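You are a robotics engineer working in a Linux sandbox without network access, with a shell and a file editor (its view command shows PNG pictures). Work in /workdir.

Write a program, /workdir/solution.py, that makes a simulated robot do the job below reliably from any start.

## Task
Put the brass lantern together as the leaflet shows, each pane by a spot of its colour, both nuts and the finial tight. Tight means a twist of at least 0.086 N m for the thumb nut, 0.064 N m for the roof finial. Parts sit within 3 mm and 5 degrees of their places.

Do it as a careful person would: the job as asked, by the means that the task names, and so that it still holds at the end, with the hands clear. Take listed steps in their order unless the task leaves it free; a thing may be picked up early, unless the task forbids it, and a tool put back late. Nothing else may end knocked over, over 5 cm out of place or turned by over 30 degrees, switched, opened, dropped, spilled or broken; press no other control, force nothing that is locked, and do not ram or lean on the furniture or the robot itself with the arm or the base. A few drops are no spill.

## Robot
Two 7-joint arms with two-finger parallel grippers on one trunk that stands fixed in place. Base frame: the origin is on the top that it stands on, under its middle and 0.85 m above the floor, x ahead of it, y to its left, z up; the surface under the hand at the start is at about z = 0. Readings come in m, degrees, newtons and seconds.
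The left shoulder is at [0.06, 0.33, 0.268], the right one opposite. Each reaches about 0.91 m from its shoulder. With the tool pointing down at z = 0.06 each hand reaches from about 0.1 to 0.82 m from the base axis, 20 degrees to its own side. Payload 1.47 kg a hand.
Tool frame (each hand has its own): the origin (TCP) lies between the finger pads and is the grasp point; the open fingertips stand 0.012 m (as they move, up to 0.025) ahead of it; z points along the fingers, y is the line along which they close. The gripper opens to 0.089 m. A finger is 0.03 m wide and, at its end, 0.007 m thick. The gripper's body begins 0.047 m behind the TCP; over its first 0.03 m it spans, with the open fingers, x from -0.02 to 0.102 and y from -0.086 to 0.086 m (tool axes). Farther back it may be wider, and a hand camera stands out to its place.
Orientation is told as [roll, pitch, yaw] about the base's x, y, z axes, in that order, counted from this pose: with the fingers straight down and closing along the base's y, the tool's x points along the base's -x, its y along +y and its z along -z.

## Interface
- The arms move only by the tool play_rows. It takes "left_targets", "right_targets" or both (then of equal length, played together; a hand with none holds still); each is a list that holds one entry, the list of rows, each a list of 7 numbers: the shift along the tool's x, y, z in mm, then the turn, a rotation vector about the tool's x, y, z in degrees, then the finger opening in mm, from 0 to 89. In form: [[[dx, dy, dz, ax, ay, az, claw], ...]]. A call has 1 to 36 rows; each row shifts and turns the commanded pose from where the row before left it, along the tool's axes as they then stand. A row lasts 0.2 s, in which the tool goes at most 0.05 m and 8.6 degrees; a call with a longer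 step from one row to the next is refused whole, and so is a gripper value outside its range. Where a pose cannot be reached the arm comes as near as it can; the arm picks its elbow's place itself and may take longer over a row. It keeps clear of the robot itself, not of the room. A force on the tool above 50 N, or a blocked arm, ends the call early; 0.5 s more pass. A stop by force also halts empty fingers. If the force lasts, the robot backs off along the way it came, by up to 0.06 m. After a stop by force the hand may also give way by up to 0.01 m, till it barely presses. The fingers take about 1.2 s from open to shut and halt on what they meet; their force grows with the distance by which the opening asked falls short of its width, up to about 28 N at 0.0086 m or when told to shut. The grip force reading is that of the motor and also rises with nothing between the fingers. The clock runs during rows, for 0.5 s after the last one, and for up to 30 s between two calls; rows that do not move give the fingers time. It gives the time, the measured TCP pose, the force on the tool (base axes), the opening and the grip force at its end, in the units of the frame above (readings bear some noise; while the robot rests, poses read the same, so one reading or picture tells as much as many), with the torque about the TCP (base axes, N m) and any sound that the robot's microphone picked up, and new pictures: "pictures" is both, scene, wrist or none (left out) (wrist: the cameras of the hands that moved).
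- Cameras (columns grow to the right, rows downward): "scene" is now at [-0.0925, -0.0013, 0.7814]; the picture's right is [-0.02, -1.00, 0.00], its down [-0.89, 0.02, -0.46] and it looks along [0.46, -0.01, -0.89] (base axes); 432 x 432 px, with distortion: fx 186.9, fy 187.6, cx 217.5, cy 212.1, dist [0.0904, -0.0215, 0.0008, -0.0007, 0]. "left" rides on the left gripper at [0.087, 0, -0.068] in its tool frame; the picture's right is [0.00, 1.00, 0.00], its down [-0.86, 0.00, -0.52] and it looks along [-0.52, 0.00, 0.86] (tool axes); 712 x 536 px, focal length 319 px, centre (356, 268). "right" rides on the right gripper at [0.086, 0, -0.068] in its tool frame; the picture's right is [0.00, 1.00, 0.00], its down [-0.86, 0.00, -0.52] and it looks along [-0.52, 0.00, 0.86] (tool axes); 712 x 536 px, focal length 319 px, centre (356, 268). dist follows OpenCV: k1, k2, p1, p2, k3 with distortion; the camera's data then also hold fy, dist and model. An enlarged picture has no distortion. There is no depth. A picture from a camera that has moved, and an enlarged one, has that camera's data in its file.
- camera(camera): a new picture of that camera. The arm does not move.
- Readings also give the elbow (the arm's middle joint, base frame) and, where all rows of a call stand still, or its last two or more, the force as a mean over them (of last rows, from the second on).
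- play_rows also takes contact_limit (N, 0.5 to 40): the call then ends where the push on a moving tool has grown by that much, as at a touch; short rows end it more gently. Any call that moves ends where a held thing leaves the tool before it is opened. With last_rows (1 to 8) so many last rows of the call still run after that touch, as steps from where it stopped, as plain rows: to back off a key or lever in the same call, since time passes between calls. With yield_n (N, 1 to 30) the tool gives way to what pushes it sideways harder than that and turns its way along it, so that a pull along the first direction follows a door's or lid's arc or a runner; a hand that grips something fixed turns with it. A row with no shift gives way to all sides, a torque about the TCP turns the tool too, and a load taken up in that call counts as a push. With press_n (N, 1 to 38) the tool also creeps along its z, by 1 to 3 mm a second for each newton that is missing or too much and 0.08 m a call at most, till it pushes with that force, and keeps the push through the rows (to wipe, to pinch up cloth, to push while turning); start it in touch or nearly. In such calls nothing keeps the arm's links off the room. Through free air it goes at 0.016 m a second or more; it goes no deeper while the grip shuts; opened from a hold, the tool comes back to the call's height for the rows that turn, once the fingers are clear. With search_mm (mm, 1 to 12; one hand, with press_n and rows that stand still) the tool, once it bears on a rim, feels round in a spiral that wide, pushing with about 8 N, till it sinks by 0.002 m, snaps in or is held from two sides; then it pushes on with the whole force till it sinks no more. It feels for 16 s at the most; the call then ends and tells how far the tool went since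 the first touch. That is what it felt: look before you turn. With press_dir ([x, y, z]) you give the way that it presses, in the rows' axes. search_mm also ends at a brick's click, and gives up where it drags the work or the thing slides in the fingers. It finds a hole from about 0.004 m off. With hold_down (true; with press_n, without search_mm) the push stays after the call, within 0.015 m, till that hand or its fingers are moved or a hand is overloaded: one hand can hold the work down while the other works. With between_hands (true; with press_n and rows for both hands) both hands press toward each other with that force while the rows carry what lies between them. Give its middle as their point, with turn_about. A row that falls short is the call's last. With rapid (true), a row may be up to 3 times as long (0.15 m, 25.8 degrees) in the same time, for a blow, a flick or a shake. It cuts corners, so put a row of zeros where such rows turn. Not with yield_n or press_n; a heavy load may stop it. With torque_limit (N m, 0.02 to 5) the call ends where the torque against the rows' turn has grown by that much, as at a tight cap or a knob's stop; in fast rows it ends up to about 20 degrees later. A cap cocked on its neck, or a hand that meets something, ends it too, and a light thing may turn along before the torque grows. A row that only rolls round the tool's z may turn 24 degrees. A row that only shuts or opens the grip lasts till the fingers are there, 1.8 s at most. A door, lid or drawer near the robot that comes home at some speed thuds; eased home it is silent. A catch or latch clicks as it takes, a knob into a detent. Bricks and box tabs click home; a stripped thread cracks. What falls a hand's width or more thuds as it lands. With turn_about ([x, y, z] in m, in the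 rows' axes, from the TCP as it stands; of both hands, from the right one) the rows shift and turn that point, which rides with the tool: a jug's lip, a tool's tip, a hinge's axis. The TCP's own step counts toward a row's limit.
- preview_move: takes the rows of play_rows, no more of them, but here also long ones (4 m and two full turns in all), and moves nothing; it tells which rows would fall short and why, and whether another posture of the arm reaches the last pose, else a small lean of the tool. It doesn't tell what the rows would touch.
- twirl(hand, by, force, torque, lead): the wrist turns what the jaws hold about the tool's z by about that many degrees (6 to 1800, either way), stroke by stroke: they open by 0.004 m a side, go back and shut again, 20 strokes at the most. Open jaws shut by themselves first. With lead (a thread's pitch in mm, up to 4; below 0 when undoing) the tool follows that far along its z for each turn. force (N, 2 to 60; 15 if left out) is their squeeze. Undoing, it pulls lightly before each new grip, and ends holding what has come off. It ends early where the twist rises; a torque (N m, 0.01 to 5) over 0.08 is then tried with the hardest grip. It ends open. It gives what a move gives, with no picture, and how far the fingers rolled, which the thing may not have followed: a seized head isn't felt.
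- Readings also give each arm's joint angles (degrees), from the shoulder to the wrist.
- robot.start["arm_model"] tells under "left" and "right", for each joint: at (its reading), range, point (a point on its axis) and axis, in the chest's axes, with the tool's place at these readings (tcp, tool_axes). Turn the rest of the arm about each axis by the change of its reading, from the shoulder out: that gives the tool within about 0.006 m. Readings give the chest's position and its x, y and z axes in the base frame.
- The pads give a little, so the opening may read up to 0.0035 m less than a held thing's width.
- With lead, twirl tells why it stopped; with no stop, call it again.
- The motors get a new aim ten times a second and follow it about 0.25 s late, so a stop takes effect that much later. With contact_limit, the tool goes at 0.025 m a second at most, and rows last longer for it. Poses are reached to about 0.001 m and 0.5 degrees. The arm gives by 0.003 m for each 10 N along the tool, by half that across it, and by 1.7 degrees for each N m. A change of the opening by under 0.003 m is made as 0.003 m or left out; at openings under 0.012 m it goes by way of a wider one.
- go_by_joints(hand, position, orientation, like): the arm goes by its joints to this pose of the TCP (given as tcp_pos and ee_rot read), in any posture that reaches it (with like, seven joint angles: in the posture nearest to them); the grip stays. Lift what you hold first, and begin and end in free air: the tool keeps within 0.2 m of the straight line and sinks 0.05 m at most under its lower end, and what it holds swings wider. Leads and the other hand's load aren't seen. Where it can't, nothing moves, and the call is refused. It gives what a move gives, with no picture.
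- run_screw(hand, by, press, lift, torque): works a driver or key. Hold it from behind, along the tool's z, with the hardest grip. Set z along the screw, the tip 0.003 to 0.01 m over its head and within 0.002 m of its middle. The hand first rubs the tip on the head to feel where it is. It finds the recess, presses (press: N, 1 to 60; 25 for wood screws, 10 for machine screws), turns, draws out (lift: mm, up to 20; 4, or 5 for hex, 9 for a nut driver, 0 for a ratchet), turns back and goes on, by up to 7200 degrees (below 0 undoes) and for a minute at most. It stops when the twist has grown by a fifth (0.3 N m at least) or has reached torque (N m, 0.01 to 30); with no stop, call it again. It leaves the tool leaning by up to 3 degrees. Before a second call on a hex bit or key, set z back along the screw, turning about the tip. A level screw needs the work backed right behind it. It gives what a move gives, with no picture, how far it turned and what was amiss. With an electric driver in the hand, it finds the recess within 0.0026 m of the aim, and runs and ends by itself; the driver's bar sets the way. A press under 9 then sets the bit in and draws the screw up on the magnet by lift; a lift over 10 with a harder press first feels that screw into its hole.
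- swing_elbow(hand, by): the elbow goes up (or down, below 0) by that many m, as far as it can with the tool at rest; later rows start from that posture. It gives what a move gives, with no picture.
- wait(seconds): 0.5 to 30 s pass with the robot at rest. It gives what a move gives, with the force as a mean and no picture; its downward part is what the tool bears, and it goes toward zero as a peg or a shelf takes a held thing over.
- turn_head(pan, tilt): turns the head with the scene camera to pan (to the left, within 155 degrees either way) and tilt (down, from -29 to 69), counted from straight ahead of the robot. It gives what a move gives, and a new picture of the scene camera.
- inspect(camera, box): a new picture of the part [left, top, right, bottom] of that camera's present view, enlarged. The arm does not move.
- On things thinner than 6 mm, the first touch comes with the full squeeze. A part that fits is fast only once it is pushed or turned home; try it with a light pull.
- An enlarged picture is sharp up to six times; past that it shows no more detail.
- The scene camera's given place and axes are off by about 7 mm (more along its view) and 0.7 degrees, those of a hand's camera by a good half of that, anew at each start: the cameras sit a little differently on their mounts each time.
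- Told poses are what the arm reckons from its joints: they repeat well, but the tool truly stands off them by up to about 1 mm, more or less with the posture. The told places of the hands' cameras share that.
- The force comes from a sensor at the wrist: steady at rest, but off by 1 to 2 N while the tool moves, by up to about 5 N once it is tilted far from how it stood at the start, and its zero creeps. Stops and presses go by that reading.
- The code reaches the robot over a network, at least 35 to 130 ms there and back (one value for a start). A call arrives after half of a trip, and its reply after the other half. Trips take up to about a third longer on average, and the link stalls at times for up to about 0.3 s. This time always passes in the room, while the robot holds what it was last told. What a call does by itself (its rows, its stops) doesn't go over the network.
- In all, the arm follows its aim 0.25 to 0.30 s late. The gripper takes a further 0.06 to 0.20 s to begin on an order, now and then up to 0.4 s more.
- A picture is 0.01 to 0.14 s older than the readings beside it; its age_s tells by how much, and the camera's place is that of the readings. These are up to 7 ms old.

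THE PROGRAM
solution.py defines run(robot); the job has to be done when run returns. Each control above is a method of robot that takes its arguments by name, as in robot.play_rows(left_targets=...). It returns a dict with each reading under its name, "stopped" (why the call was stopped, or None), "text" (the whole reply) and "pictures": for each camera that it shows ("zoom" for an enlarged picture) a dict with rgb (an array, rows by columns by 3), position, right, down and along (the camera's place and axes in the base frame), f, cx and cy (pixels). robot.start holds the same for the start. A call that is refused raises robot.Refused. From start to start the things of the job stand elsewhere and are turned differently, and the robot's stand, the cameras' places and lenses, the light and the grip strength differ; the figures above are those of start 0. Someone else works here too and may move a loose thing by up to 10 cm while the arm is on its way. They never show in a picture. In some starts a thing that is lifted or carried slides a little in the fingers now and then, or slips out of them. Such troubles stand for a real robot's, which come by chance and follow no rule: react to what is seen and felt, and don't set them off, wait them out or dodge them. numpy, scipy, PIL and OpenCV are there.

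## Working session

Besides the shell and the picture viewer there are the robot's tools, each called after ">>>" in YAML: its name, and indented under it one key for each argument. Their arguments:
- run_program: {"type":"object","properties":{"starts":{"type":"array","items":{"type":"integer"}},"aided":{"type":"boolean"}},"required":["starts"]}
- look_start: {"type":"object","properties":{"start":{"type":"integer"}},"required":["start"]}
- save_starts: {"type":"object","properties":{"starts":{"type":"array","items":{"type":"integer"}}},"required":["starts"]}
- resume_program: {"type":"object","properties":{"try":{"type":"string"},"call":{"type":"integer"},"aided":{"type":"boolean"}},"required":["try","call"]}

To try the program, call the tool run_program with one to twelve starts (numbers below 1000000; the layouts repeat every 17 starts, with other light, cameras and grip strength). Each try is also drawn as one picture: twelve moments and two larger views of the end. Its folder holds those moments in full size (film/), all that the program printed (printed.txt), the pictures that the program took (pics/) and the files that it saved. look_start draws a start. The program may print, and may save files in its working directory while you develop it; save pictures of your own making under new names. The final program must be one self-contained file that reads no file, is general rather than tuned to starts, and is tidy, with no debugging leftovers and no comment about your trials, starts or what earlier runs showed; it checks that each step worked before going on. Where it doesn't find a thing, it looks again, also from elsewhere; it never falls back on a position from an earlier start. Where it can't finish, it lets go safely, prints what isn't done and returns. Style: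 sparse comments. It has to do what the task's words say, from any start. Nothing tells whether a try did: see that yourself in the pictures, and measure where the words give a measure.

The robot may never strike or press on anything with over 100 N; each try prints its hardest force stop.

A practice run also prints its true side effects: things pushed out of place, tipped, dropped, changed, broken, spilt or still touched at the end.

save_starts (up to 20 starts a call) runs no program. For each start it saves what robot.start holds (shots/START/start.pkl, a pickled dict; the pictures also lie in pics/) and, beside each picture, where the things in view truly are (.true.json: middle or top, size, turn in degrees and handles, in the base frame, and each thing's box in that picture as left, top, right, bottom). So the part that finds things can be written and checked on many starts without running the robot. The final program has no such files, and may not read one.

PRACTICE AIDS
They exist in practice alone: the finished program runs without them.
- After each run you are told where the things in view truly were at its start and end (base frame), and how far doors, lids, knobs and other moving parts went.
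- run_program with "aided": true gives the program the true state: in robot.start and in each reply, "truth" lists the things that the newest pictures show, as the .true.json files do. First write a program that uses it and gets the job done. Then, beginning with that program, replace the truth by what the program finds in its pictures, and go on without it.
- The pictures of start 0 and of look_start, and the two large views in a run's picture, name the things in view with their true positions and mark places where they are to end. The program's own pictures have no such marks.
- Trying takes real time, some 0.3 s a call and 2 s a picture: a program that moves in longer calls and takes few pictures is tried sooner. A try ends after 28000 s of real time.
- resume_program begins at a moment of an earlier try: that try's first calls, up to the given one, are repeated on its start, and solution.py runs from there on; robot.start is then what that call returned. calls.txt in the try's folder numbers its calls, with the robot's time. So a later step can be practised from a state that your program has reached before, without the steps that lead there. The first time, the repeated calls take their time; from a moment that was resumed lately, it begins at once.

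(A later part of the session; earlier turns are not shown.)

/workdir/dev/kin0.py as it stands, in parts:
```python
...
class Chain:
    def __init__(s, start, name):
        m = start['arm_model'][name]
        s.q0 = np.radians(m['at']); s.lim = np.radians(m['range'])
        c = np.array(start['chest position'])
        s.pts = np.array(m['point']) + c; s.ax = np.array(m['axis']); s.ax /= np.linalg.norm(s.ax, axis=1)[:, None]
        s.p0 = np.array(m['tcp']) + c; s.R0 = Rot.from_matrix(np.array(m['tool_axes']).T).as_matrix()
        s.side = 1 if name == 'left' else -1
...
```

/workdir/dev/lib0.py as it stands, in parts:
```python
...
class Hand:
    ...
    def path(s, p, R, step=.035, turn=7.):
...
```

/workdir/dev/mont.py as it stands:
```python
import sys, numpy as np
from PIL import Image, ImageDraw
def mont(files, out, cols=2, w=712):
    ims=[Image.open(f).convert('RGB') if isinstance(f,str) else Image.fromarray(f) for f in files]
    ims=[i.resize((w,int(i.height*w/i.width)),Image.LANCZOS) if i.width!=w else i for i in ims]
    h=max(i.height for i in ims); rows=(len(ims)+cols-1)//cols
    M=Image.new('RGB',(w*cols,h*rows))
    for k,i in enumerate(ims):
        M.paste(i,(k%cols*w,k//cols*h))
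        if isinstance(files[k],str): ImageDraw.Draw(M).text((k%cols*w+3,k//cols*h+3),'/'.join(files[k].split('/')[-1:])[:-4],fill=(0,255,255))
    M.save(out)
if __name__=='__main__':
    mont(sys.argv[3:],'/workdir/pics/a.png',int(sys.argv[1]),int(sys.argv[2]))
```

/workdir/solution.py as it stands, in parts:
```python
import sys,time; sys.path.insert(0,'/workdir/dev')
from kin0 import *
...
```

>>> run_program:
  starts: [9,10,11,12,13,14,15,16]
  aided: true

```text
start 9: the program ran to its end; ended at 47 s after 30 calls; force stops 0; side effects: none; picture: runs/007_start9/film.png
truly, at the start (base frame, m): lantern base middle [0.224, 0.023, 0.075], turned -176.0 degrees; candle cup middle [0.443, -0.136, 0.016], turned 96.0 degrees; short candle middle [0.212, 0.2, 0.037], turned -90.0 degrees; lantern column middle [0.207, 0.345, 0.05], turned -90.0 degrees; lantern column middle [0.207, 0.3, 0.05], turned -90.0 degrees; lantern column middle [0.207, 0.255, 0.05], turned -90.0 degrees; lantern column middle [0.257, 0.345, 0.05], turned -90.0 degrees; lantern column middle [0.257, 0.3, 0.05], turned -90.0 degrees; lantern column middle [0.257, 0.255, 0.05], turned -90.0 degrees; slotted crown middle [0.332, 0.19, 0.024], turned -90.0 degrees; red pane middle [0.198, -0.195, 0.059], turned -90.0 degrees; green pane middle [0.238, -0.12, 0.059], turned -90.0 degrees; blue pane middle [0.278, -0.195, 0.059], turned -90.0 degrees; red pane middle [0.278, -0.12, 0.059], turned -90.0 degrees; green pane middle [0.238, -0.195, 0.059], turned -90.0 degrees; blue pane middle [0.198, -0.12, 0.059], turned -90.0 degrees
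truly, at the end (base frame, m): lantern base middle [0.224, 0.023, 0.075], turned -176.0 degrees; candle cup middle [0.443, -0.136, 0.016], turned 96.0 degrees; short candle middle [0.212, 0.2, 0.037], turned -90.0 degrees; lantern column middle [0.207, 0.345, 0.05], turned -90.0 degrees; lantern column middle [0.207, 0.3, 0.05], turned -90.0 degrees; lantern column middle [0.207, 0.255, 0.05], turned -90.0 degrees; lantern column middle [0.257, 0.345, 0.05], turned -90.0 degrees; lantern column middle [0.257, 0.3, 0.05], turned -90.0 degrees; lantern column middle [0.257, 0.255, 0.05], turned -90.0 degrees; slotted crown middle [0.332, 0.19, 0.024], turned -90.0 degrees; red pane middle [0.198, -0.195, 0.059], turned -90.0 degrees; green pane middle [0.238, -0.12, 0.059], turned -90.0 degrees; blue pane middle [0.278, -0.195, 0.059], turned -90.0 degrees; red pane middle [0.278, -0.12, 0.059], turned -90.0 degrees; green pane middle [0.238, -0.195, 0.059], turned -90.0 degrees; blue pane middle [0.198, -0.12, 0.059], turned -90.0 degrees

start 10: the program ran to its end; ended at 49 s after 30 calls; force stops 0; side effects: none; picture: runs/007_start10/film.png
truly, at the start (base frame, m): lantern base middle [0.233, 0.006, 0.075], turned -14.0 degrees; candle cup middle [0.212, 0.14, 0.024], turned -90.0 degrees; short candle middle [0.212, 0.2, 0.037], turned -90.0 degrees; lantern column middle [0.207, 0.345, 0.05], turned -90.0 degrees; lantern column middle [0.207, 0.3, 0.05], turned -90.0 degrees; lantern column middle [0.207, 0.255, 0.05], turned -90.0 degrees; lantern column middle [0.257, 0.345, 0.05], turned -90.0 degrees; lantern column middle [0.257, 0.3, 0.05], turned -90.0 degrees; lantern column middle [0.257, 0.255, 0.05], turned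 -90.0 degrees; slotted crown middle [0.332, 0.19, 0.024], turned -90.0 degrees; red pane middle [0.198, -0.195, 0.059], turned -90.0 degrees; green pane middle [0.238, -0.12, 0.059], turned -90.0 degrees; blue pane middle [0.278, -0.195, 0.059], turned -90.0 degrees; red pane middle [0.278, -0.12, 0.059], turned -90.0 degrees; green pane middle [0.238, -0.195, 0.059], turned -90.0 degrees; blue pane middle [0.198, -0.12, 0.059], turned -90.0 degrees
truly, at the end (base frame, m): lantern base middle [0.233, 0.006, 0.075], turned -14.0 degrees; candle cup middle [0.212, 0.14, 0.024], turned -90.0 degrees; short candle middle [0.212, 0.2, 0.037], turned -90.0 degrees; lantern column middle [0.207, 0.345, 0.05], turned -90.0 degrees; lantern column middle [0.207, 0.3, 0.05], turned -90.0 degrees; lantern column middle [0.207, 0.255, 0.05], turned -90.0 degrees; lantern column middle [0.257, 0.345, 0.05], turned -90.0 degrees; lantern column middle [0.257, 0.3, 0.05], turned -90.0 degrees; lantern column middle [0.257, 0.255, 0.05], turned -90.0 degrees; slotted crown middle [0.332, 0.19, 0.024], turned -90.0 degrees; red pane middle [0.198, -0.195, 0.059], turned -90.0 degrees; green pane middle [0.238, -0.12, 0.059], turned -90.0 degrees; blue pane middle [0.278, -0.195, 0.059], turned -90.0 degrees; red pane middle [0.278, -0.12, 0.059], turned -90.0 degrees; green pane middle [0.238, -0.195, 0.059], turned -90.0 degrees; blue pane middle [0.198, -0.12, 0.059], turned -90.0 degrees

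start 11: the program ran to its end; ended at 48 s after 30 calls; force stops 0; side effects: none; picture: runs/007_start11/film.png
truly, at the start (base frame, m): lantern base middle [0.428, -0.003, 0.073], turned -111.0 degrees; candle cup middle [0.263, 0.058, 0.024], turned -9.0 degrees; short candle middle [0.32, 0.363, 0.037], turned -19.0 degrees; lantern column middle [0.207, 0.345, 0.05], turned -90.0 degrees; lantern column middle [0.207, 0.3, 0.05], turned -90.0 degrees; lantern column middle [0.207, 0.255, 0.05], turned -90.0 degrees; lantern column middle [0.257, 0.345, 0.05], turned -90.0 degrees; lantern column middle [0.257, 0.3, 0.05], turned -90.0 degrees; lantern column middle [0.257, 0.255, 0.05], turned -90.0 degrees; slotted crown middle [0.332, 0.19, 0.024], turned -90.0 degrees; red pane middle [0.198, -0.195, 0.059], turned -90.0 degrees; green pane middle [0.238, -0.12, 0.059], turned -90.0 degrees; blue pane middle [0.278, -0.195, 0.059], turned -90.0 degrees; red pane middle [0.278, -0.12, 0.059], turned -90.0 degrees; green pane middle [0.238, -0.195, 0.059], turned -90.0 degrees; blue pane middle [0.198, -0.12, 0.059], turned -90.0 degrees
truly, at the end (base frame, m): lantern base middle [0.428, -0.003, 0.073], turned -111.0 degrees; candle cup middle [0.263, 0.058, 0.024], turned -9.0 degrees; short candle middle [0.32, 0.363, 0.037], turned -19.0 degrees; lantern column middle [0.207, 0.345, 0.05], turned -90.0 degrees; lantern column middle [0.207, 0.3, 0.05], turned -90.0 degrees; lantern column middle [0.207, 0.255, 0.05], turned -90.0 degrees; lantern column middle [0.257, 0.345, 0.05], turned -90.0 degrees; lantern column middle [0.257, 0.3, 0.05], turned -90.0 degrees; lantern column middle [0.257, 0.255, 0.05], turned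 -90.0 degrees; slotted crown middle [0.332, 0.19, 0.024], turned -90.0 degrees; red pane middle [0.198, -0.195, 0.059], turned -90.0 degrees; green pane middle [0.238, -0.12, 0.059], turned -90.0 degrees; blue pane middle [0.278, -0.195, 0.059], turned -90.0 degrees; red pane middle [0.278, -0.12, 0.059], turned -90.0 degrees; green pane middle [0.238, -0.195, 0.059], turned -90.0 degrees; blue pane middle [0.198, -0.12, 0.059], turned -90.0 degrees

start 12: the program ran to its end; ended at 49 s after 30 calls; force stops 0; side effects: none; picture: runs/007_start12/film.png
truly, at the start (base frame, m): lantern base middle [0.404, -0.09, 0.075], turned -172.0 degrees; candle cup middle [0.23, -0.131, 0.024], turned -44.0 degrees; short candle middle [0.316, 0.213, 0.037], turned 175.0 degrees; lantern column middle [0.207, 0.245, 0.05], turned -90.0 degrees; lantern column middle [0.207, 0.2, 0.05], turned -90.0 degrees; lantern column middle [0.207, 0.155, 0.05], turned -90.0 degrees; lantern column middle [0.257, 0.245, 0.05], turned -90.0 degrees; lantern column middle [0.257, 0.2, 0.05], turned -90.0 degrees; lantern column middle [0.257, 0.155, 0.05], turned -90.0 degrees; slotted crown middle [0.332, 0.09, 0.024], turned -90.0 degrees; red pane middle [0.198, -0.295, 0.059], turned -90.0 degrees; green pane middle [0.238, -0.22, 0.059], turned -90.0 degrees; blue pane middle [0.278, -0.295, 0.059], turned -90.0 degrees; red pane middle [0.278, -0.22, 0.059], turned -90.0 degrees; green pane middle [0.238, -0.295, 0.059], turned -90.0 degrees; blue pane middle [0.198, -0.22, 0.059], turned -90.0 degrees
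truly, at the end (base frame, m): lantern base middle [0.404, -0.09, 0.075], turned -172.0 degrees; candle cup middle [0.23, -0.131, 0.024], turned -44.0 degrees; short candle middle [0.316, 0.213, 0.037], turned 175.0 degrees; lantern column middle [0.207, 0.245, 0.05], turned -90.0 degrees; lantern column middle [0.207, 0.2, 0.05], turned -90.0 degrees; lantern column middle [0.207, 0.155, 0.05], turned -90.0 degrees; lantern column middle [0.257, 0.245, 0.05], turned -90.0 degrees; lantern column middle [0.257, 0.2, 0.05], turned -90.0 degrees; lantern column middle [0.257, 0.155, 0.05], turned -90.0 degrees; slotted crown middle [0.332, 0.09, 0.024], turned -90.0 degrees; red pane middle [0.198, -0.295, 0.059], turned -90.0 degrees; green pane middle [0.238, -0.22, 0.059], turned -90.0 degrees; blue pane middle [0.278, -0.295, 0.059], turned -90.0 degrees; red pane middle [0.278, -0.22, 0.059], turned -90.0 degrees; green pane middle [0.238, -0.295, 0.059], turned -90.0 degrees; blue pane middle [0.198, -0.22, 0.059], turned -90.0 degrees
ik [  12.  -10.   -8.  109.   -0.  101. -172.] 0.02098071041316045 [16.8, -9.9, -12.7, 108.6, -0.7, 100.9, -175.3]

start 13: the program ran to its end; ended at 45 s after 30 calls; force stops 0; side effects: none; picture: runs/007_start13/film.png
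truly, at the start (base frame, m): lantern base middle [0.229, -0.11, 0.075], turned -2.0 degrees; candle cup middle [0.407, -0.124, 0.024], turned -78.0 degrees; short candle middle [0.306, 0.321, 0.011], turned -180.0 degrees; lantern column middle [0.207, 0.245, 0.05], turned -90.0 degrees; lantern column middle [0.207, 0.2, 0.05], turned -90.0 degrees; lantern column middle [0.207, 0.155, 0.05], turned -90.0 degrees; lantern column middle [0.257, 0.245, 0.05], turned -90.0 degrees; lantern column middle [0.257, 0.2, 0.05], turned -90.0 degrees; lantern column middle [0.257, 0.155, 0.05], turned -90.0 degrees; slotted crown middle [0.332, 0.09, 0.024], turned -90.0 degrees; red pane middle [0.198, -0.295, 0.059], turned -90.0 degrees; green pane middle [0.238, -0.22, 0.059], turned -90.0 degrees; blue pane middle [0.278, -0.295, 0.059], turned -90.0 degrees; red pane middle [0.278, -0.22, 0.059], turned -90.0 degrees; green pane middle [0.238, -0.295, 0.059], turned -90.0 degrees; blue pane middle [0.198, -0.22, 0.059], turned -90.0 degrees
truly, at the end (base frame, m): lantern base middle [0.229, -0.11, 0.075], turned -2.0 degrees; candle cup middle [0.407, -0.124, 0.024], turned -78.0 degrees; short candle middle [0.306, 0.321, 0.011], turned -180.0 degrees; lantern column middle [0.207, 0.245, 0.05], turned -90.0 degrees; lantern column middle [0.207, 0.2, 0.05], turned -90.0 degrees; lantern column middle [0.207, 0.155, 0.05], turned -90.0 degrees; lantern column middle [0.257, 0.245, 0.05], turned -90.0 degrees; lantern column middle [0.257, 0.2, 0.05], turned -90.0 degrees; lantern column middle [0.257, 0.155, 0.05], turned -90.0 degrees; slotted crown middle [0.332, 0.09, 0.024], turned -90.0 degrees; red pane middle [0.198, -0.295, 0.059], turned -90.0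 degrees; green pane middle [0.238, -0.22, 0.059], turned -90.0 degrees; blue pane middle [0.278, -0.295, 0.059], turned -90.0 degrees; red pane middle [0.278, -0.22, 0.059], turned -90.0 degrees; green pane middle [0.238, -0.295, 0.059], turned -90.0 degrees; blue pane middle [0.198, -0.22, 0.059], turned -90.0 degrees
ik [  12.  -10.   -8.  109.   -0.  101. -172.] 0.02093253275760161 [17.3, -9.9, -13.3, 108.7, -0.6, 100.8, -175.4]

start 14: the program ran to its end; ended at 45 s after 30 calls; force stops 0; side effects: none; picture: runs/007_start14/film.png
truly, at the start (base frame, m): lantern base middle [0.292, -0.085, 0.075], turned -90.0 degrees; candle cup middle [0.19, 0.037, 0.024], turned 123.0 degrees; short candle middle [0.361, 0.211, 0.037], turned 22.0 degrees; lantern column middle [0.207, 0.245, 0.05], turned -90.0 degrees; lantern column middle [0.207, 0.2, 0.05], turned -90.0 degrees; lantern column middle [0.207, 0.155, 0.05], turned -90.0 degrees; lantern column middle [0.257, 0.245, 0.05], turned -90.0 degrees; lantern column middle [0.257, 0.2, 0.05], turned -90.0 degrees; lantern column middle [0.257, 0.155, 0.05], turned -90.0 degrees; slotted crown middle [0.332, 0.09, 0.024], turned -90.0 degrees; red pane middle [0.198, -0.295, 0.059], turned -90.0 degrees; green pane middle [0.238, -0.22, 0.059], turned -90.0 degrees; blue pane middle [0.278, -0.295, 0.059], turned -90.0 degrees; red pane middle [0.278, -0.22, 0.059], turned -90.0 degrees; green pane middle [0.238, -0.295, 0.059], turned -90.0 degrees; blue pane middle [0.198, -0.22, 0.059], turned -90.0 degrees
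truly, at the end (base frame, m): lantern base middle [0.292, -0.085, 0.075], turned -90.0 degrees; candle cup middle [0.19, 0.037, 0.024], turned 123.0 degrees; short candle middle [0.361, 0.211, 0.037], turned 22.0 degrees; lantern column middle [0.207, 0.245, 0.05], turned -90.0 degrees; lantern column middle [0.207, 0.2, 0.05], turned -90.0 degrees; lantern column middle [0.207, 0.155, 0.05], turned -90.0 degrees; lantern column middle [0.257, 0.245, 0.05], turned -90.0 degrees; lantern column middle [0.257, 0.2, 0.05], turned -90.0 degrees; lantern column middle [0.257, 0.155, 0.05], turned -90.0 degrees; slotted crown middle [0.332, 0.09, 0.024], turned -90.0 degrees; red pane middle [0.198, -0.295, 0.059], turned -90.0 degrees; green pane middle [0.238, -0.22, 0.059], turned -90.0 degrees; blue pane middle [0.278, -0.295, 0.059], turned -90.0 degrees; red pane middle [0.278, -0.22, 0.059], turned -90.0 degrees; green pane middle [0.238, -0.295, 0.059], turned -90.0 degrees; blue pane middle [0.198, -0.22, 0.059], turned -90.0 degrees
ik [  12.  -10.   -8.  109.   -0.  101. -172.] 0.021047302859921964 [16.9, -9.9, -12.9, 108.7, -0.6, 100.9, -175.3]

start 15: the program ran to its end; ended at 46 s after 30 calls; force stops 0; side effects: none; picture: runs/007_start15/film.png
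truly, at the start (base frame, m): lantern base middle [0.292, 0.065, 0.075], turned -90.0 degrees; candle cup middle [0.32, -0.049, 0.024], turned 98.0 degrees; short candle middle [0.255, 0.451, 0.025], turned 74.0 degrees; lantern column middle [0.207, 0.395, 0.05], turned -90.0 degrees; lantern column middle [0.207, 0.35, 0.05], turned -90.0 degrees; lantern column middle [0.207, 0.305, 0.05], turned -90.0 degrees; lantern column middle [0.257, 0.395, 0.05], turned -90.0 degrees; lantern column middle [0.257, 0.35, 0.05], turned -90.0 degrees; lantern column middle [0.257, 0.305, 0.05], turned -90.0 degrees; slotted crown middle [0.332, 0.24, 0.024], turned -90.0 degrees; red pane middle [0.198, -0.145, 0.059], turned -90.0 degrees; green pane middle [0.238, -0.07, 0.059], turned -90.0 degrees; blue pane middle [0.278, -0.145, 0.059], turned -90.0 degrees; red pane middle [0.278, -0.07, 0.059], turned -90.0 degrees; green pane middle [0.238, -0.145, 0.059], turned -90.0 degrees; blue pane middle [0.198, -0.07, 0.059], turned -90.0 degrees
truly, at the end (base frame, m): lantern base middle [0.292, 0.065, 0.075], turned -90.0 degrees; candle cup middle [0.32, -0.049, 0.024], turned 98.0 degrees; short candle middle [0.255, 0.451, 0.025], turned 74.0 degrees; lantern column middle [0.207, 0.395, 0.05], turned -90.0 degrees; lantern column middle [0.207, 0.35, 0.05], turned -90.0 degrees; lantern column middle [0.207, 0.305, 0.05], turned -90.0 degrees; lantern column middle [0.257, 0.395, 0.05], turned -90.0 degrees; lantern column middle [0.257, 0.35, 0.05], turned -90.0 degrees; lantern column middle [0.257, 0.305, 0.05], turned -90.0 degrees; slotted crown middle [0.332, 0.24, 0.024], turned -90.0 degrees; red pane middle [0.198, -0.145, 0.059], turned -90.0 degrees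; green pane middle [0.238, -0.07, 0.059], turned -90.0 degrees; blue pane middle [0.278, -0.145, 0.059], turned -90.0 degrees; red pane middle [0.278, -0.07, 0.059], turned -90.0 degrees; green pane middle [0.238, -0.145, 0.059], turned -90.0 degrees; blue pane middle [0.198, -0.07, 0.059], turned -90.0 degrees
ik [  13.  -10.  -10.  109.   -1.  101. -172.] 0.026310461653346866 [24.9, -10.6, -21.2, 108.9, -2.2, 100.9, -175.3]

start 16: the program ran to its end; ended at 52 s after 30 calls; force stops 0; side effects: none; picture: runs/007_start16/film.png
truly, at the start (base frame, m): lantern base middle [0.382, -0.069, 0.075], turned -174.0 degrees; candle cup middle [0.182, 0.105, 0.024], turned -114.0 degrees; short candle middle [0.292, 0.299, 0.037], turned 97.0 degrees; lantern column middle [0.204, 0.264, 0.05], turned -90.0 degrees; lantern column middle [0.205, 0.219, 0.05], turned -90.0 degrees; lantern column middle [0.205, 0.174, 0.05], turned -90.0 degrees; lantern column middle [0.254, 0.264, 0.05], turned -90.0 degrees; lantern column middle [0.255, 0.219, 0.05], turned -90.0 degrees; lantern column middle [0.255, 0.174, 0.05], turned -90.0 degrees; slotted crown middle [0.33, 0.109, 0.024], turned -90.0 degrees; red pane middle [0.197, -0.276, 0.059], turned -90.0 degrees; green pane middle [0.237, -0.201, 0.059], turned -90.0 degrees; blue pane middle [0.277, -0.276, 0.059], turned -90.0 degrees; red pane middle [0.277, -0.201, 0.059], turned -90.0 degrees; green pane middle [0.237, -0.276, 0.059], turned -90.0 degrees; blue pane middle [0.197, -0.201, 0.059], turned -90.0 degrees
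truly, at the end (base frame, m): lantern base middle [0.382, -0.069, 0.075], turned -174.0 degrees; candle cup middle [0.182, 0.105, 0.024], turned -114.0 degrees; short candle middle [0.292, 0.299, 0.037], turned 97.0 degrees; lantern column middle [0.204, 0.264, 0.05], turned -90.0 degrees; lantern column middle [0.205, 0.219, 0.05], turned -90.0 degrees; lantern column middle [0.205, 0.174, 0.05], turned -90.0 degrees; lantern column middle [0.254, 0.264, 0.05], turned -90.0 degrees; lantern column middle [0.255, 0.219, 0.05], turned -90.0 degrees; lantern column middle [0.255, 0.174, 0.05], turned -90.0 degrees; slotted crown middle [0.33, 0.109, 0.024], turned -90.0 degrees; red pane middle [0.197, -0.276, 0.059], turned -90.0 degrees; green pane middle [0.237, -0.201, 0.059], turned -90.0 degrees; blue pane middle [0.277, -0.276, 0.059], turned -90.0 degrees; red pane middle [0.277, -0.201, 0.059], turned -90.0 degrees; green pane middle [0.237, -0.276, 0.059], turned -90.0 degrees; blue pane middle [0.197, -0.201, 0.059], turned -90.0 degrees
ik [  10.   -9.   -4.  108.    1.  101. -172.] 0.010888985053466338 [10.2, -9.2, -4.5, 108.2, 1.2, 101.0, -174.0]
```

```bash
cd /workdir
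cat > dev/data.py <<'EOF'
import pickle, json, glob, numpy as np
def D(s): return f'/workdir/runs/{"006" if s<9 else "007"}_start{s}/'
def load(s,n): return pickle.load(open(D(s)+n+'.pkl','rb'))
def truth(s):
    seen={}
    for c in ['scene','right','left']:
        for t in json.load(open(f'/workdir/shots/{s}/pics/000_{c}.true.json'))['things']: seen[(t['name'],tuple(t['centre']))]=t
    return list(seen.values())
EOF
python3 - <<'EOF'
import sys; sys.path.insert(0,'/workdir/dev')
from data import *; from mont import mont
import cv2
ims=[]
for s in range(17):
    a=load(s,'right_s0')['rgb'].copy(); cv2.putText(a,str(s),(10,40),0,1.4,(0,255,255),3); ims.append(a)
mont(ims[:9],'/workdir/pics/a.png',3,600); mont(ims[9:],'/workdir/pics/b.png',3,600)
EOF
```

```text
(no output)
```

View /workdir/pics/a.png

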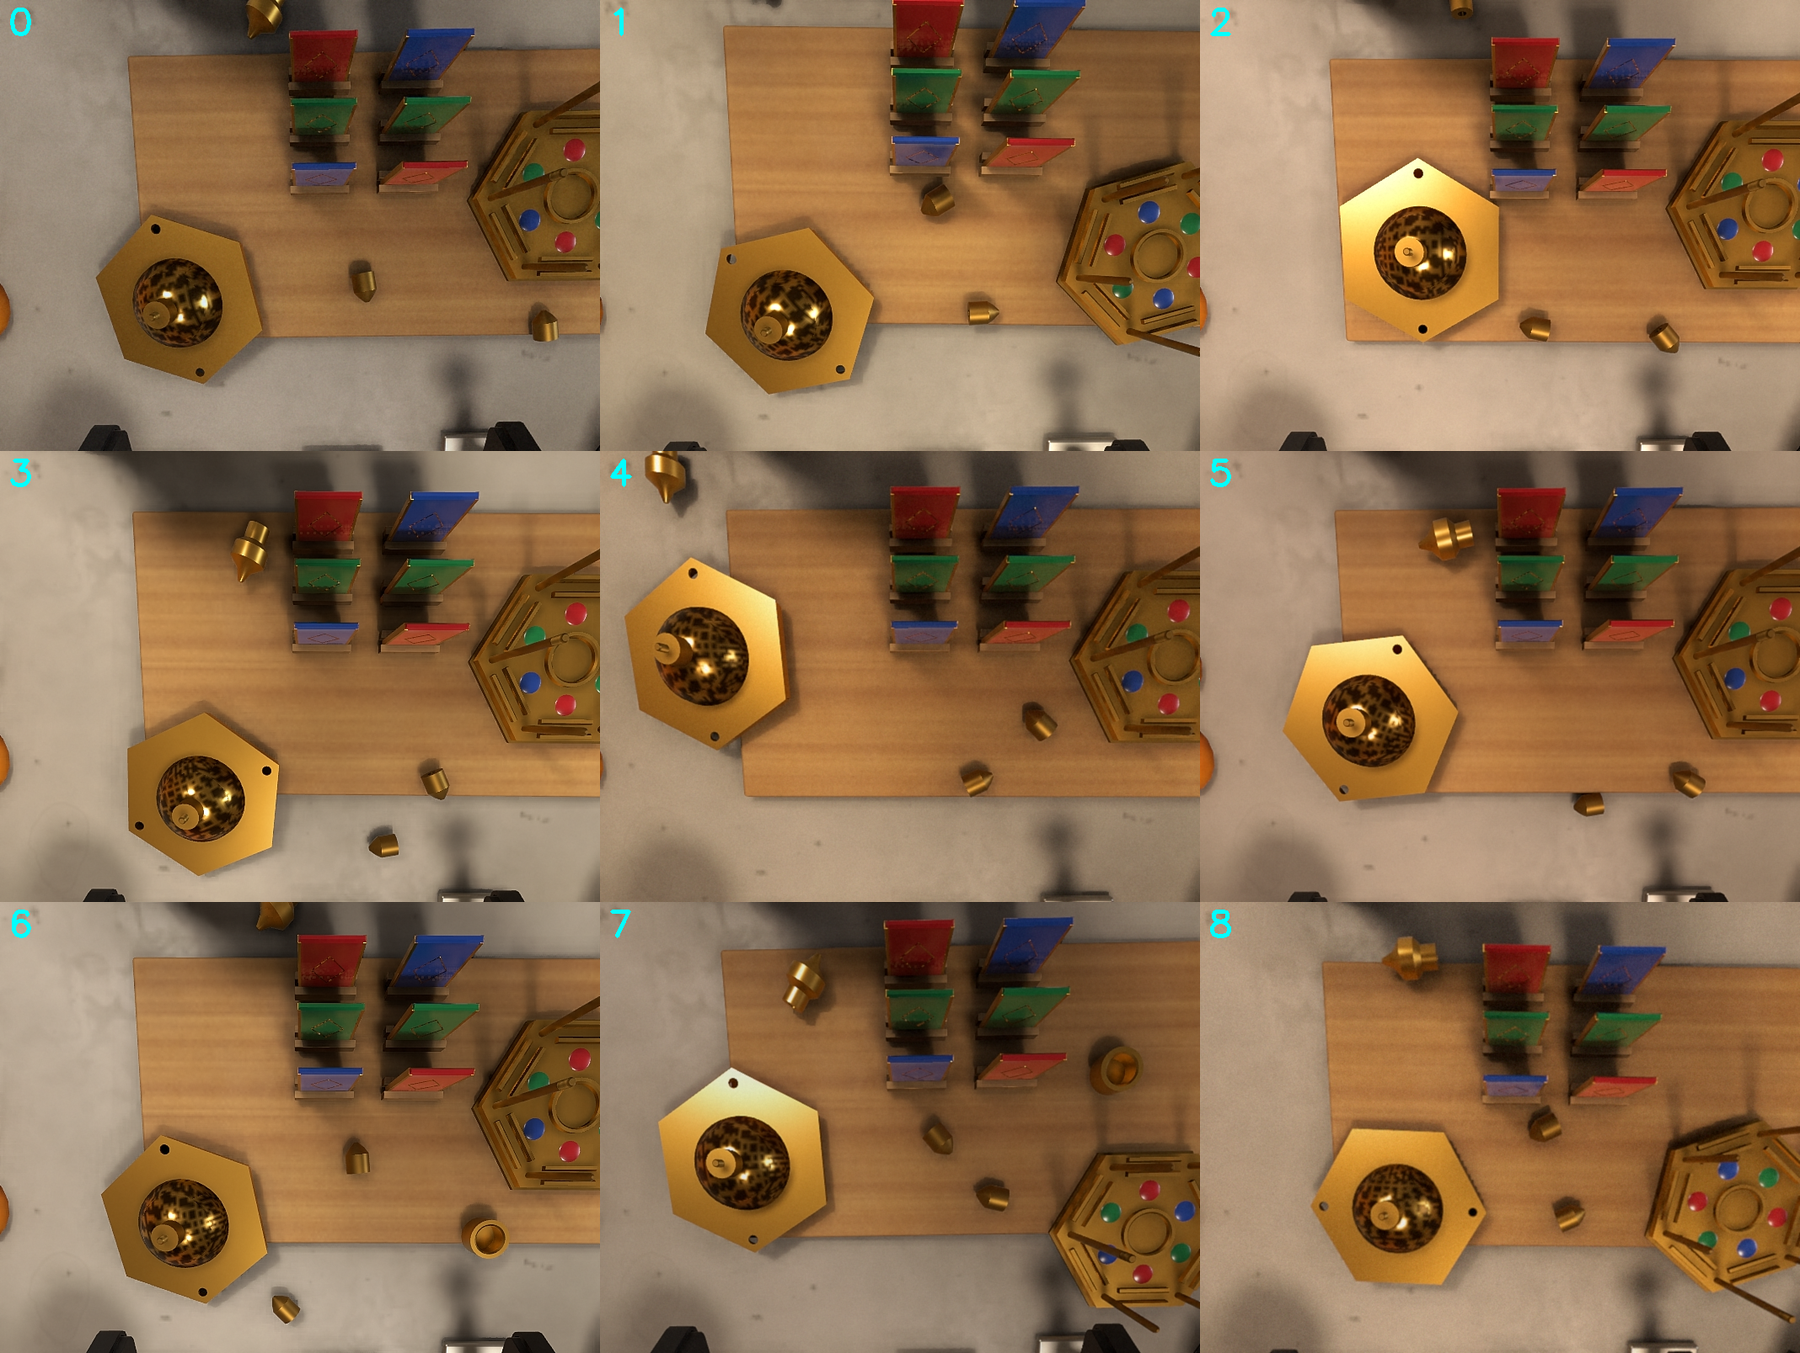

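View /workdir/pics/b.png

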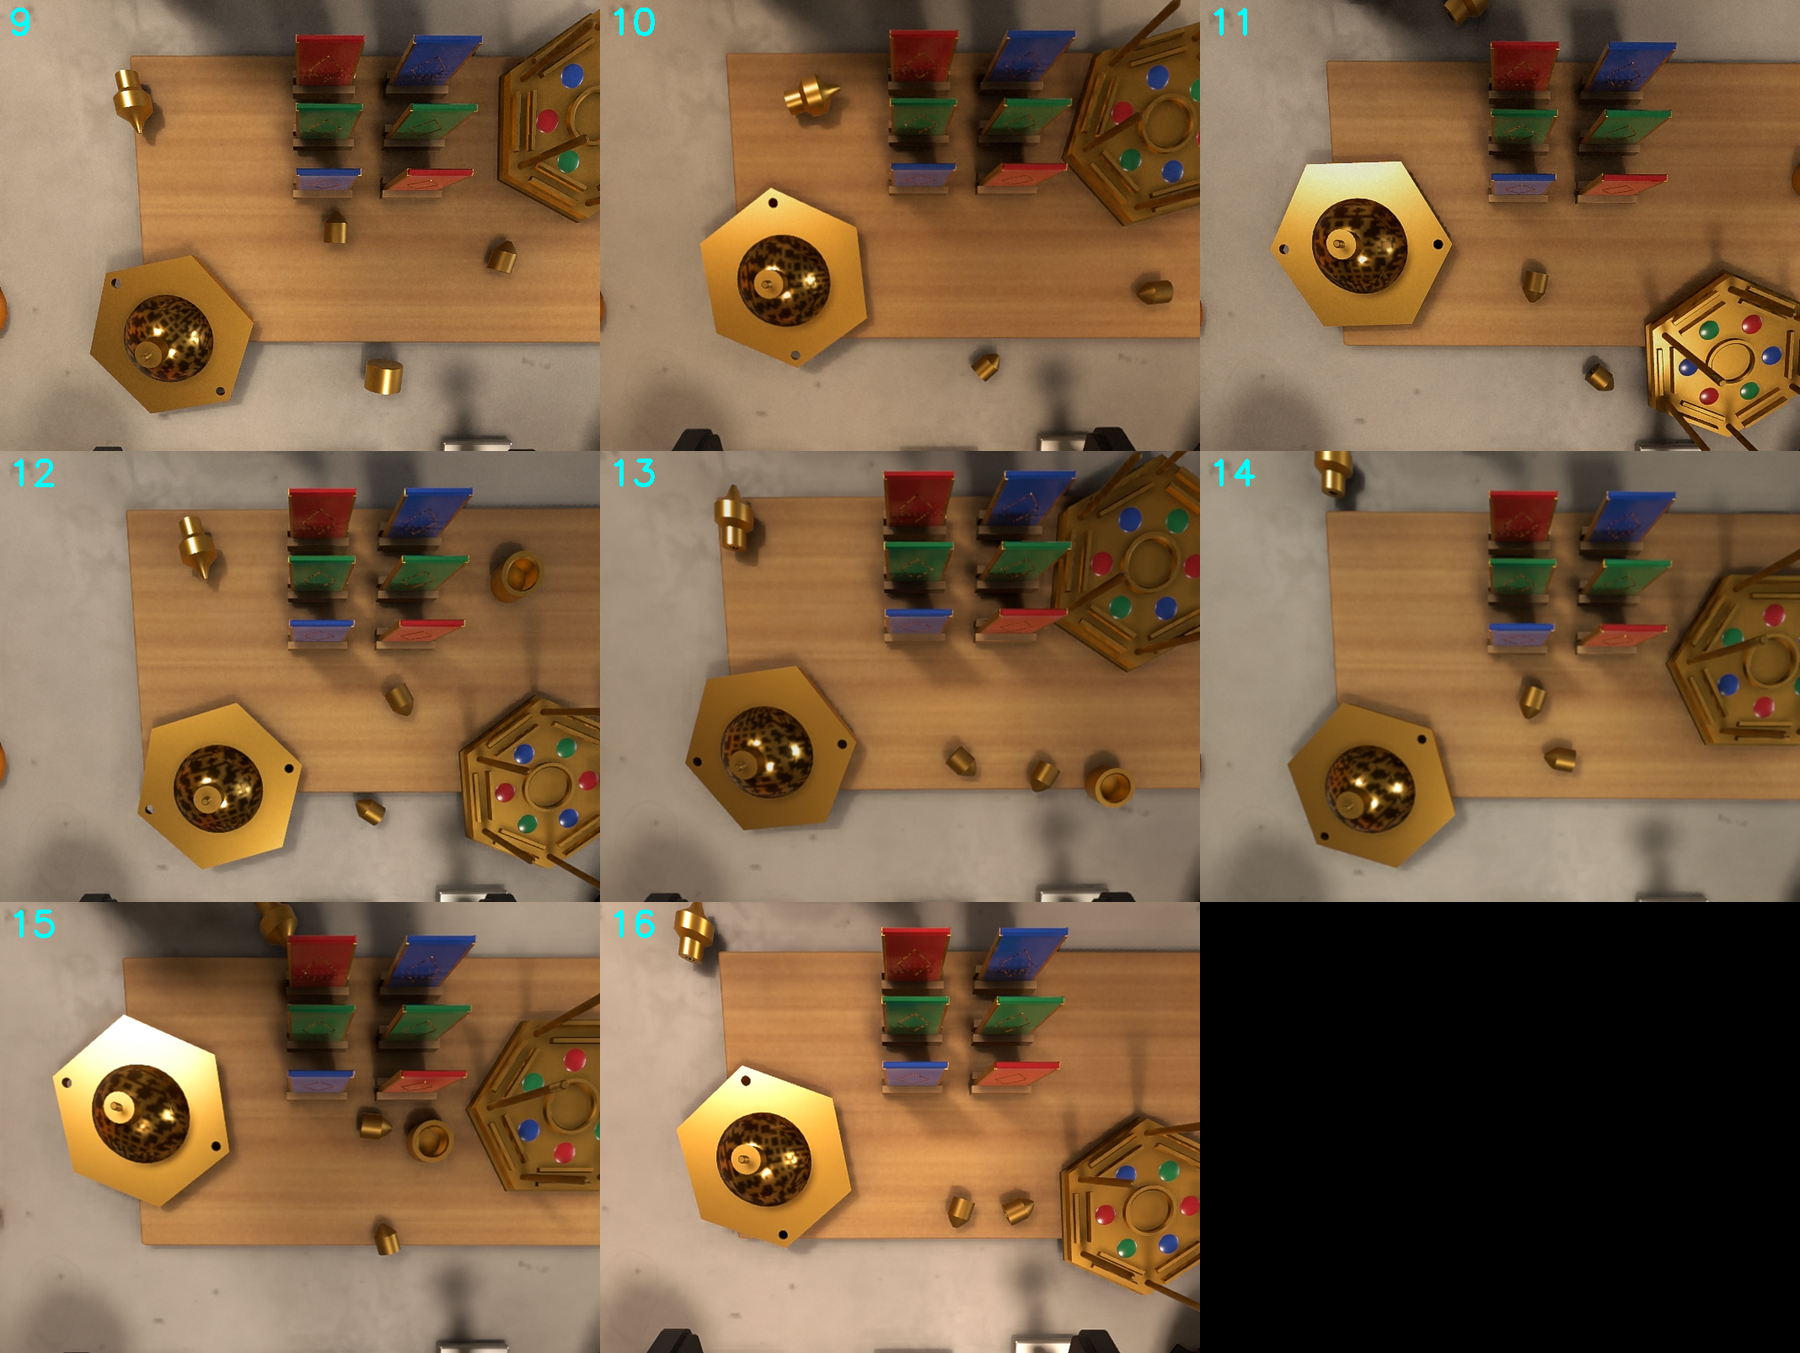

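```bash
cd /workdir
cat > dev/vis.py <<'EOF'
import itertools

import cv2
import numpy as np
from scipy.spatial.transform import Rotation

MM = 1e-3
UP = np.array([0., 0., 1.])
DOWN = np.diag([-1., 1., -1.])


# ---------------------------------------------------------------- geometry

def unit(v):
    v = np.asarray(v, float)
    return v / (np.linalg.norm(v, axis=-1, keepdims=True) + 1e-12)


def turn(axis, degrees):
    return Rotation.from_rotvec(unit(axis) * np.radians(degrees)).as_matrix()


def frame(R=np.eye(3), p=(0, 0, 0)):
    T = np.eye(4)
    T[:3, :3], T[:3, 3] = R, p
    return T


def shift(x=0., y=0., z=0.):
    return frame(p=(x, y, z))


def spin(degrees):
    return frame(turn(UP, degrees))


def inv(T):
    return frame(T[:3, :3].T, -T[:3, :3].T @ T[:3, 3])


def apply(T, points):
    return np.asarray(points, float) @ T[:3, :3].T + T[:3, 3]


def twist(v):
    return frame(Rotation.from_rotvec(v[3:]).as_matrix(), v[:3])


def untwist(T):
    return np.r_[T[:3, 3], Rotation.from_matrix(T[:3, :3]).as_rotvec()]


def heading(v):
    return np.degrees(np.arctan2(v[1], v[0]))


def bearing(degrees):
    return turn(UP, degrees)[:, 0]


def wrap(degrees):
    return (degrees + 180) % 360 - 180


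def angle(a, b):
    return np.degrees(np.arccos(np.clip(unit(a) @ unit(b), -1, 1)))


def align(a, b):
    """The shortest rotation that takes direction a to direction b."""
    axis = np.cross(a, b)
    return turn(axis if np.linalg.norm(axis) > 1e-9 else np.cross(a, [.8, .6, 0]), angle(a, b))


def tool_axes(yaw, pitch=0., roll=0.):
    return Rotation.from_euler('xyz', [roll, pitch, yaw], degrees=True).as_matrix() @ DOWN


def spread(mm, degrees):
    """Standard deviations of a pose along and about its own axes."""
    return np.r_[np.broadcast_to(mm, 3) * MM, np.radians(np.broadcast_to(degrees, 3))]


# ---------------------------------------------------------------- shapes (mm)

def lathe(profile, sides=20):
    """Solid of revolution from (radius, height) pairs, foot first."""
    a = np.arange(sides) * 2 * np.pi / sides
    points = np.array([(r * np.cos(t), r * np.sin(t), z) for r, z in profile for t in a])
    faces = [list(range(sides))[::-1], list(range(len(points) - sides, len(points)))]
    for k, i in itertools.product(range(0, len(points) - sides, sides), range(sides)):
        j = (i + 1) % sides
        faces.append([k + i, k + j, k + sides + j, k + sides + i])
    return points * MM, faces


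def box(x, y, z):
    points = [(x[i], y[j], h) for h in z for i, j in ((0, 0), (1, 0), (1, 1), (0, 1))]
    return np.array(points) * MM, lathe([(1, 0), (1, 1)], 4)[1]


def circle(radius, z, sides=20):
    return lathe([(radius, z)], sides)[0], []


def placed(solid, T):
    return apply(T, solid[0]), solid[1]


class Shape:
    """Solids and painted rings, with the edges that a camera can see of them."""

    def __init__(self, *solids):
        self.solids = solids
        ends, normals, triangles = [], [], []
        for points, faces in solids:
            if not faces:
                ends += list(zip(points, np.roll(points, 1, 0)))
                normals += [(UP, -UP)] * len(points)
            beside = {}
            for face in faces:
                corners = points[face]
                normal = unit(np.cross(corners - corners[0], np.roll(corners, -1, 0) - corners[0]).sum(0) * 1e6)
                triangles += [corners[[0, i, i + 1]] for i in range(1, len(face) - 1)]
                for pair in zip(face, face[1:] + face[:1]):
                    beside.setdefault(tuple(sorted(pair)), []).append(normal)
            ends += [points[list(pair)] for pair in beside]
            normals += list(beside.values())
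        self.ends, self.normals, self.triangles = np.array(ends), np.array(normals), np.array(triangles)
        self.crease = (self.normals[:, 0] * self.normals[:, 1]).sum(1) < .8
        self.points = np.vstack([points for points, _ in solids])


def hidden(eye, points, triangles):
    a, b, c = (triangles - eye).transpose(1, 0, 2)
    volume = (a * np.cross(b, c)).sum(1)
    front = volume < -1e-14
    a, b, c, volume = a[front], b[front], c[front], volume[front, None]
    rays = (points - eye).astype(np.float32)
    u, v, w = (rays @ (np.cross(p, q) / volume).T.astype(np.float32) for p, q in ((b, c), (c, a), (a, b)))
    beyond = 1 + .5 * MM / np.linalg.norm(rays, axis=1, keepdims=True)
    return ((np.minimum(np.minimum(u, v), w) >= 0) & (u + v + w > beyond)).any(1)


# ---------------------------------------------------------------- pictures

class View:
    """A picture with its camera pose and the triangles that block its sight."""

    def __init__(self, picture, mount=np.eye(4), blockers=np.zeros((0, 3, 3))):
        axes = np.array([picture['right'], picture['down'], picture['along']]).T
        self.told = frame(Rotation.from_matrix(axes).as_matrix(), picture['position'])
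        self.pose = self.told @ mount
        self.f, self.centre = picture['f'], np.array([picture['cx'], picture['cy']]) - .5
        self.rgb = np.asarray(picture['rgb'])
        self.size = np.array(self.rgb.shape[1::-1])
        self.blockers = blockers
        smooth = cv2.GaussianBlur(self.rgb.astype(np.float32), (0, 0), 1.)
        light = cv2.GaussianBlur(smooth, (0, 0), 2.5) + 25
        dx, dy = (cv2.Scharr(smooth, -1, *d) / (32 * light) for d in ((1, 0), (0, 1)))
        dx, dy = (np.dstack([g.mean(2), g[..., 0] - g[..., 1], 1.5 * (g[..., 1] - g[..., 2])]) for g in (dx, dy))
        self.tensor = np.dstack([(dx * dx).sum(2), (dx * dy).sum(2), (dy * dy).sum(2)])
        self.noise = max(2.5 * np.sqrt(np.median(self.tensor[..., 0] + self.tensor[..., 2])), .012)

    @property
    def eye(self):
        return self.pose[:3, 3]

    def project(self, points):
        p = apply(inv(self.pose), points)
        return p[..., :2] / np.maximum(p[..., 2:], MM) * self.f + self.centre

    def ground(self, pixels, z):
        p = (np.asarray(pixels, float) - self.centre) / self.f
        rays = np.concatenate([p, np.ones_like(p[..., :1])], -1) @ self.pose[:3, :3].T
        return self.eye + rays * (z - self.eye[2]) / np.minimum(rays[..., 2:], -.05)

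    def pixel_size(self, point):
        return max(apply(inv(self.pose), point)[2], .02) / self.f

    def shows(self, points, margin=2):
        pixels = self.project(points)
        return ((pixels > margin) & (pixels < self.size - 1 - margin)).all(-1)

    def outline(self, shape, T, count=700, others=()):
        """Points on the visible edges, and their directions, in the shape's own frame."""
        eye = apply(inv(T), self.eye)
        facing = ((eye - shape.ends[:, :1]) * shape.normals).sum(2) > 0
        ends = shape.ends[(facing[:, 0] != facing[:, 1]) | shape.crease & facing.any(1)]
        pixels = self.project(apply(T, ends)).clip(-self.size, 2 * self.size)
        length = np.r_[0, np.cumsum(np.linalg.norm(pixels[:, 1] - pixels[:, 0], axis=1) + 1e-9)]
        step = max(length[-1] / count, 2.)
        index, part = np.divmod(np.interp(np.arange(step / 2, length[-1], step), length, np.arange(len(length))), 1)
        ends = ends[index.astype(int)]
        points = ends[:, 0] + part[:, None] * (ends[:, 1] - ends[:, 0])
        world = apply(T, points)
        keep = self.shows(world, 4)
        blockers = np.vstack([apply(T, shape.triangles), self.blockers, *others])
        keep[keep] = ~hidden(self.eye, world[keep], blockers)
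        return points[keep], unit(ends[keep, 1] - ends[keep, 0])

    def across(self, points, directions):
        pixels = self.project(points)
        along = unit(self.project(points + .1 * MM * directions) - pixels)
        return pixels, along[:, ::-1] * [1, -1]

    def strength(self, pixels, normals):
        """Contrast across edges with these normals, in units of the picture's noise."""
        at = pixels.astype(np.float32)
        xx, xy, yy = cv2.remap(self.tensor, at[..., 0], at[..., 1], cv2.INTER_LINEAR).transpose(2, 0, 1)
        x, y = normals[..., 0], normals[..., 1]
        across = xx * x * x + 2 * xy * x * y + yy * y * y
        return np.sqrt(np.maximum(across - 3 * (xx + yy - across), 0)) / self.noise

    def edges(self, pixels, normals, reach):
        """Offsets of the picture's edges along each normal, and how clear each is."""
        steps = np.arange(-reach - 1, reach + 2.)
        g = self.strength(pixels[:, None] + steps[:, None] * normals[:, None], normals[:, None])
        left, mid, right = g[:, :-2], g[:, 1:-1], g[:, 2:]
        peak = (mid > left) & (mid >= right)
        offsets = steps[1:-1] + peak * (right - left) / (2 * (2 * mid - left - right).clip(1e-6))
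        return offsets, peak * mid ** 2 / (mid ** 2 + 2)


def fit(shape, T, views, prior, reach=4 * MM, others=(), about=None, count=700):
    """Pose at which the shape's edges meet the pictures' edges, and the share of them that do."""
    about = T if about is None else about
    score = 0.
    for scale in (1, .4, .15, 0):
        found = []
        for view in views:
            points, directions = view.outline(shape, T, count, others)
            if len(points) > 10:
                width = max(reach * scale / view.pixel_size(T[:3, 3]), 2.)
                pixels, normals = view.across(apply(T, points), directions @ T[:3, :3].T)
                found.append((view, points, pixels, normals, width, *view.edges(pixels, normals, int(1.5 * width) + 1)))
        if not found:
            return T, 0.
        for narrow in (.7, .6, .5, .4, .35, .3):
            H, g, hits = np.diag(prior ** -2.), -untwist(inv(about) @ T) / prior ** 2, []
            for view, points, pixels, normals, width, offsets, clear in found:
                sigma = max(width * narrow, .8)
                C = inv(view.pose) @ T
                p = apply(C, points)
                gap = offsets - ((p[:, :2] / p[:, 2:] * view.f + view.centre - pixels) * normals).sum(1)[:, None]
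                odds = clear * np.exp(-.5 * (gap / sigma) ** 2)
                share = odds / (odds.sum(1, keepdims=True) + .15)
                d = np.c_[normals, -(normals * p[:, :2]).sum(1) / p[:, 2]] * view.f / p[:, 2:] @ C[:3, :3]
                J = np.c_[d, np.cross(points, d)]
                trust = min(1, 60 / len(points)) / sigma ** 2
                H += trust * (J.T * share.sum(1)) @ J
                g += trust * J.T @ (share * gap).sum(1)
                hits.append((clear * np.exp(-.5 * (gap / 1.2) ** 2)).max(1))
            T = T @ twist(np.linalg.solve(H, g))
        score = np.concatenate(hits).mean()
    return T, score
EOF
cat > dev/show.py <<'EOF'
import sys; sys.path.insert(0,'/workdir/dev')
from vis import *
from data import *
from mont import mont
np.set_printoptions(precision=4,suppress=True,linewidth=160)
def draw(view,items,k=1,im=None,col=(0,255,255)):
    if im is None: im=cv2.resize(view.rgb,None,fx=k,fy=k,interpolation=cv2.INTER_CUBIC)
    for sh,T in items:
        p,_=view.outline(sh,T,1500)
        for x,y in (view.project(apply(T,p))+.5)*k: im[int(y),int(x)]=col
    return im
EOF
python3 - <<'EOF'
import sys; sys.path.insert(0,'/workdir/dev')
from show import *
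ims=[]
for s,n in [(0,'right_s0'),(3,'right_wide'),(14,'right_s0'),(11,'right_s1'),(4,'left_s0'),(6,'left_wide')]:
    a=cv2.GaussianBlur(load(s,n)['rgb'].astype(np.float32),(0,0),1)+4
    gb=np.log(a[...,1]/a[...,2]); rg=np.log(a[...,0]/a[...,1])
    ims.append(cv2.applyColorMap(np.clip((gb-rg*.8)*300+60,0,255).astype(np.uint8),cv2.COLORMAP_TURBO)[...,::-1].copy())
mont(ims,'/workdir/pics/a.png',3,500)
EOF
```

```text
(no output)
```

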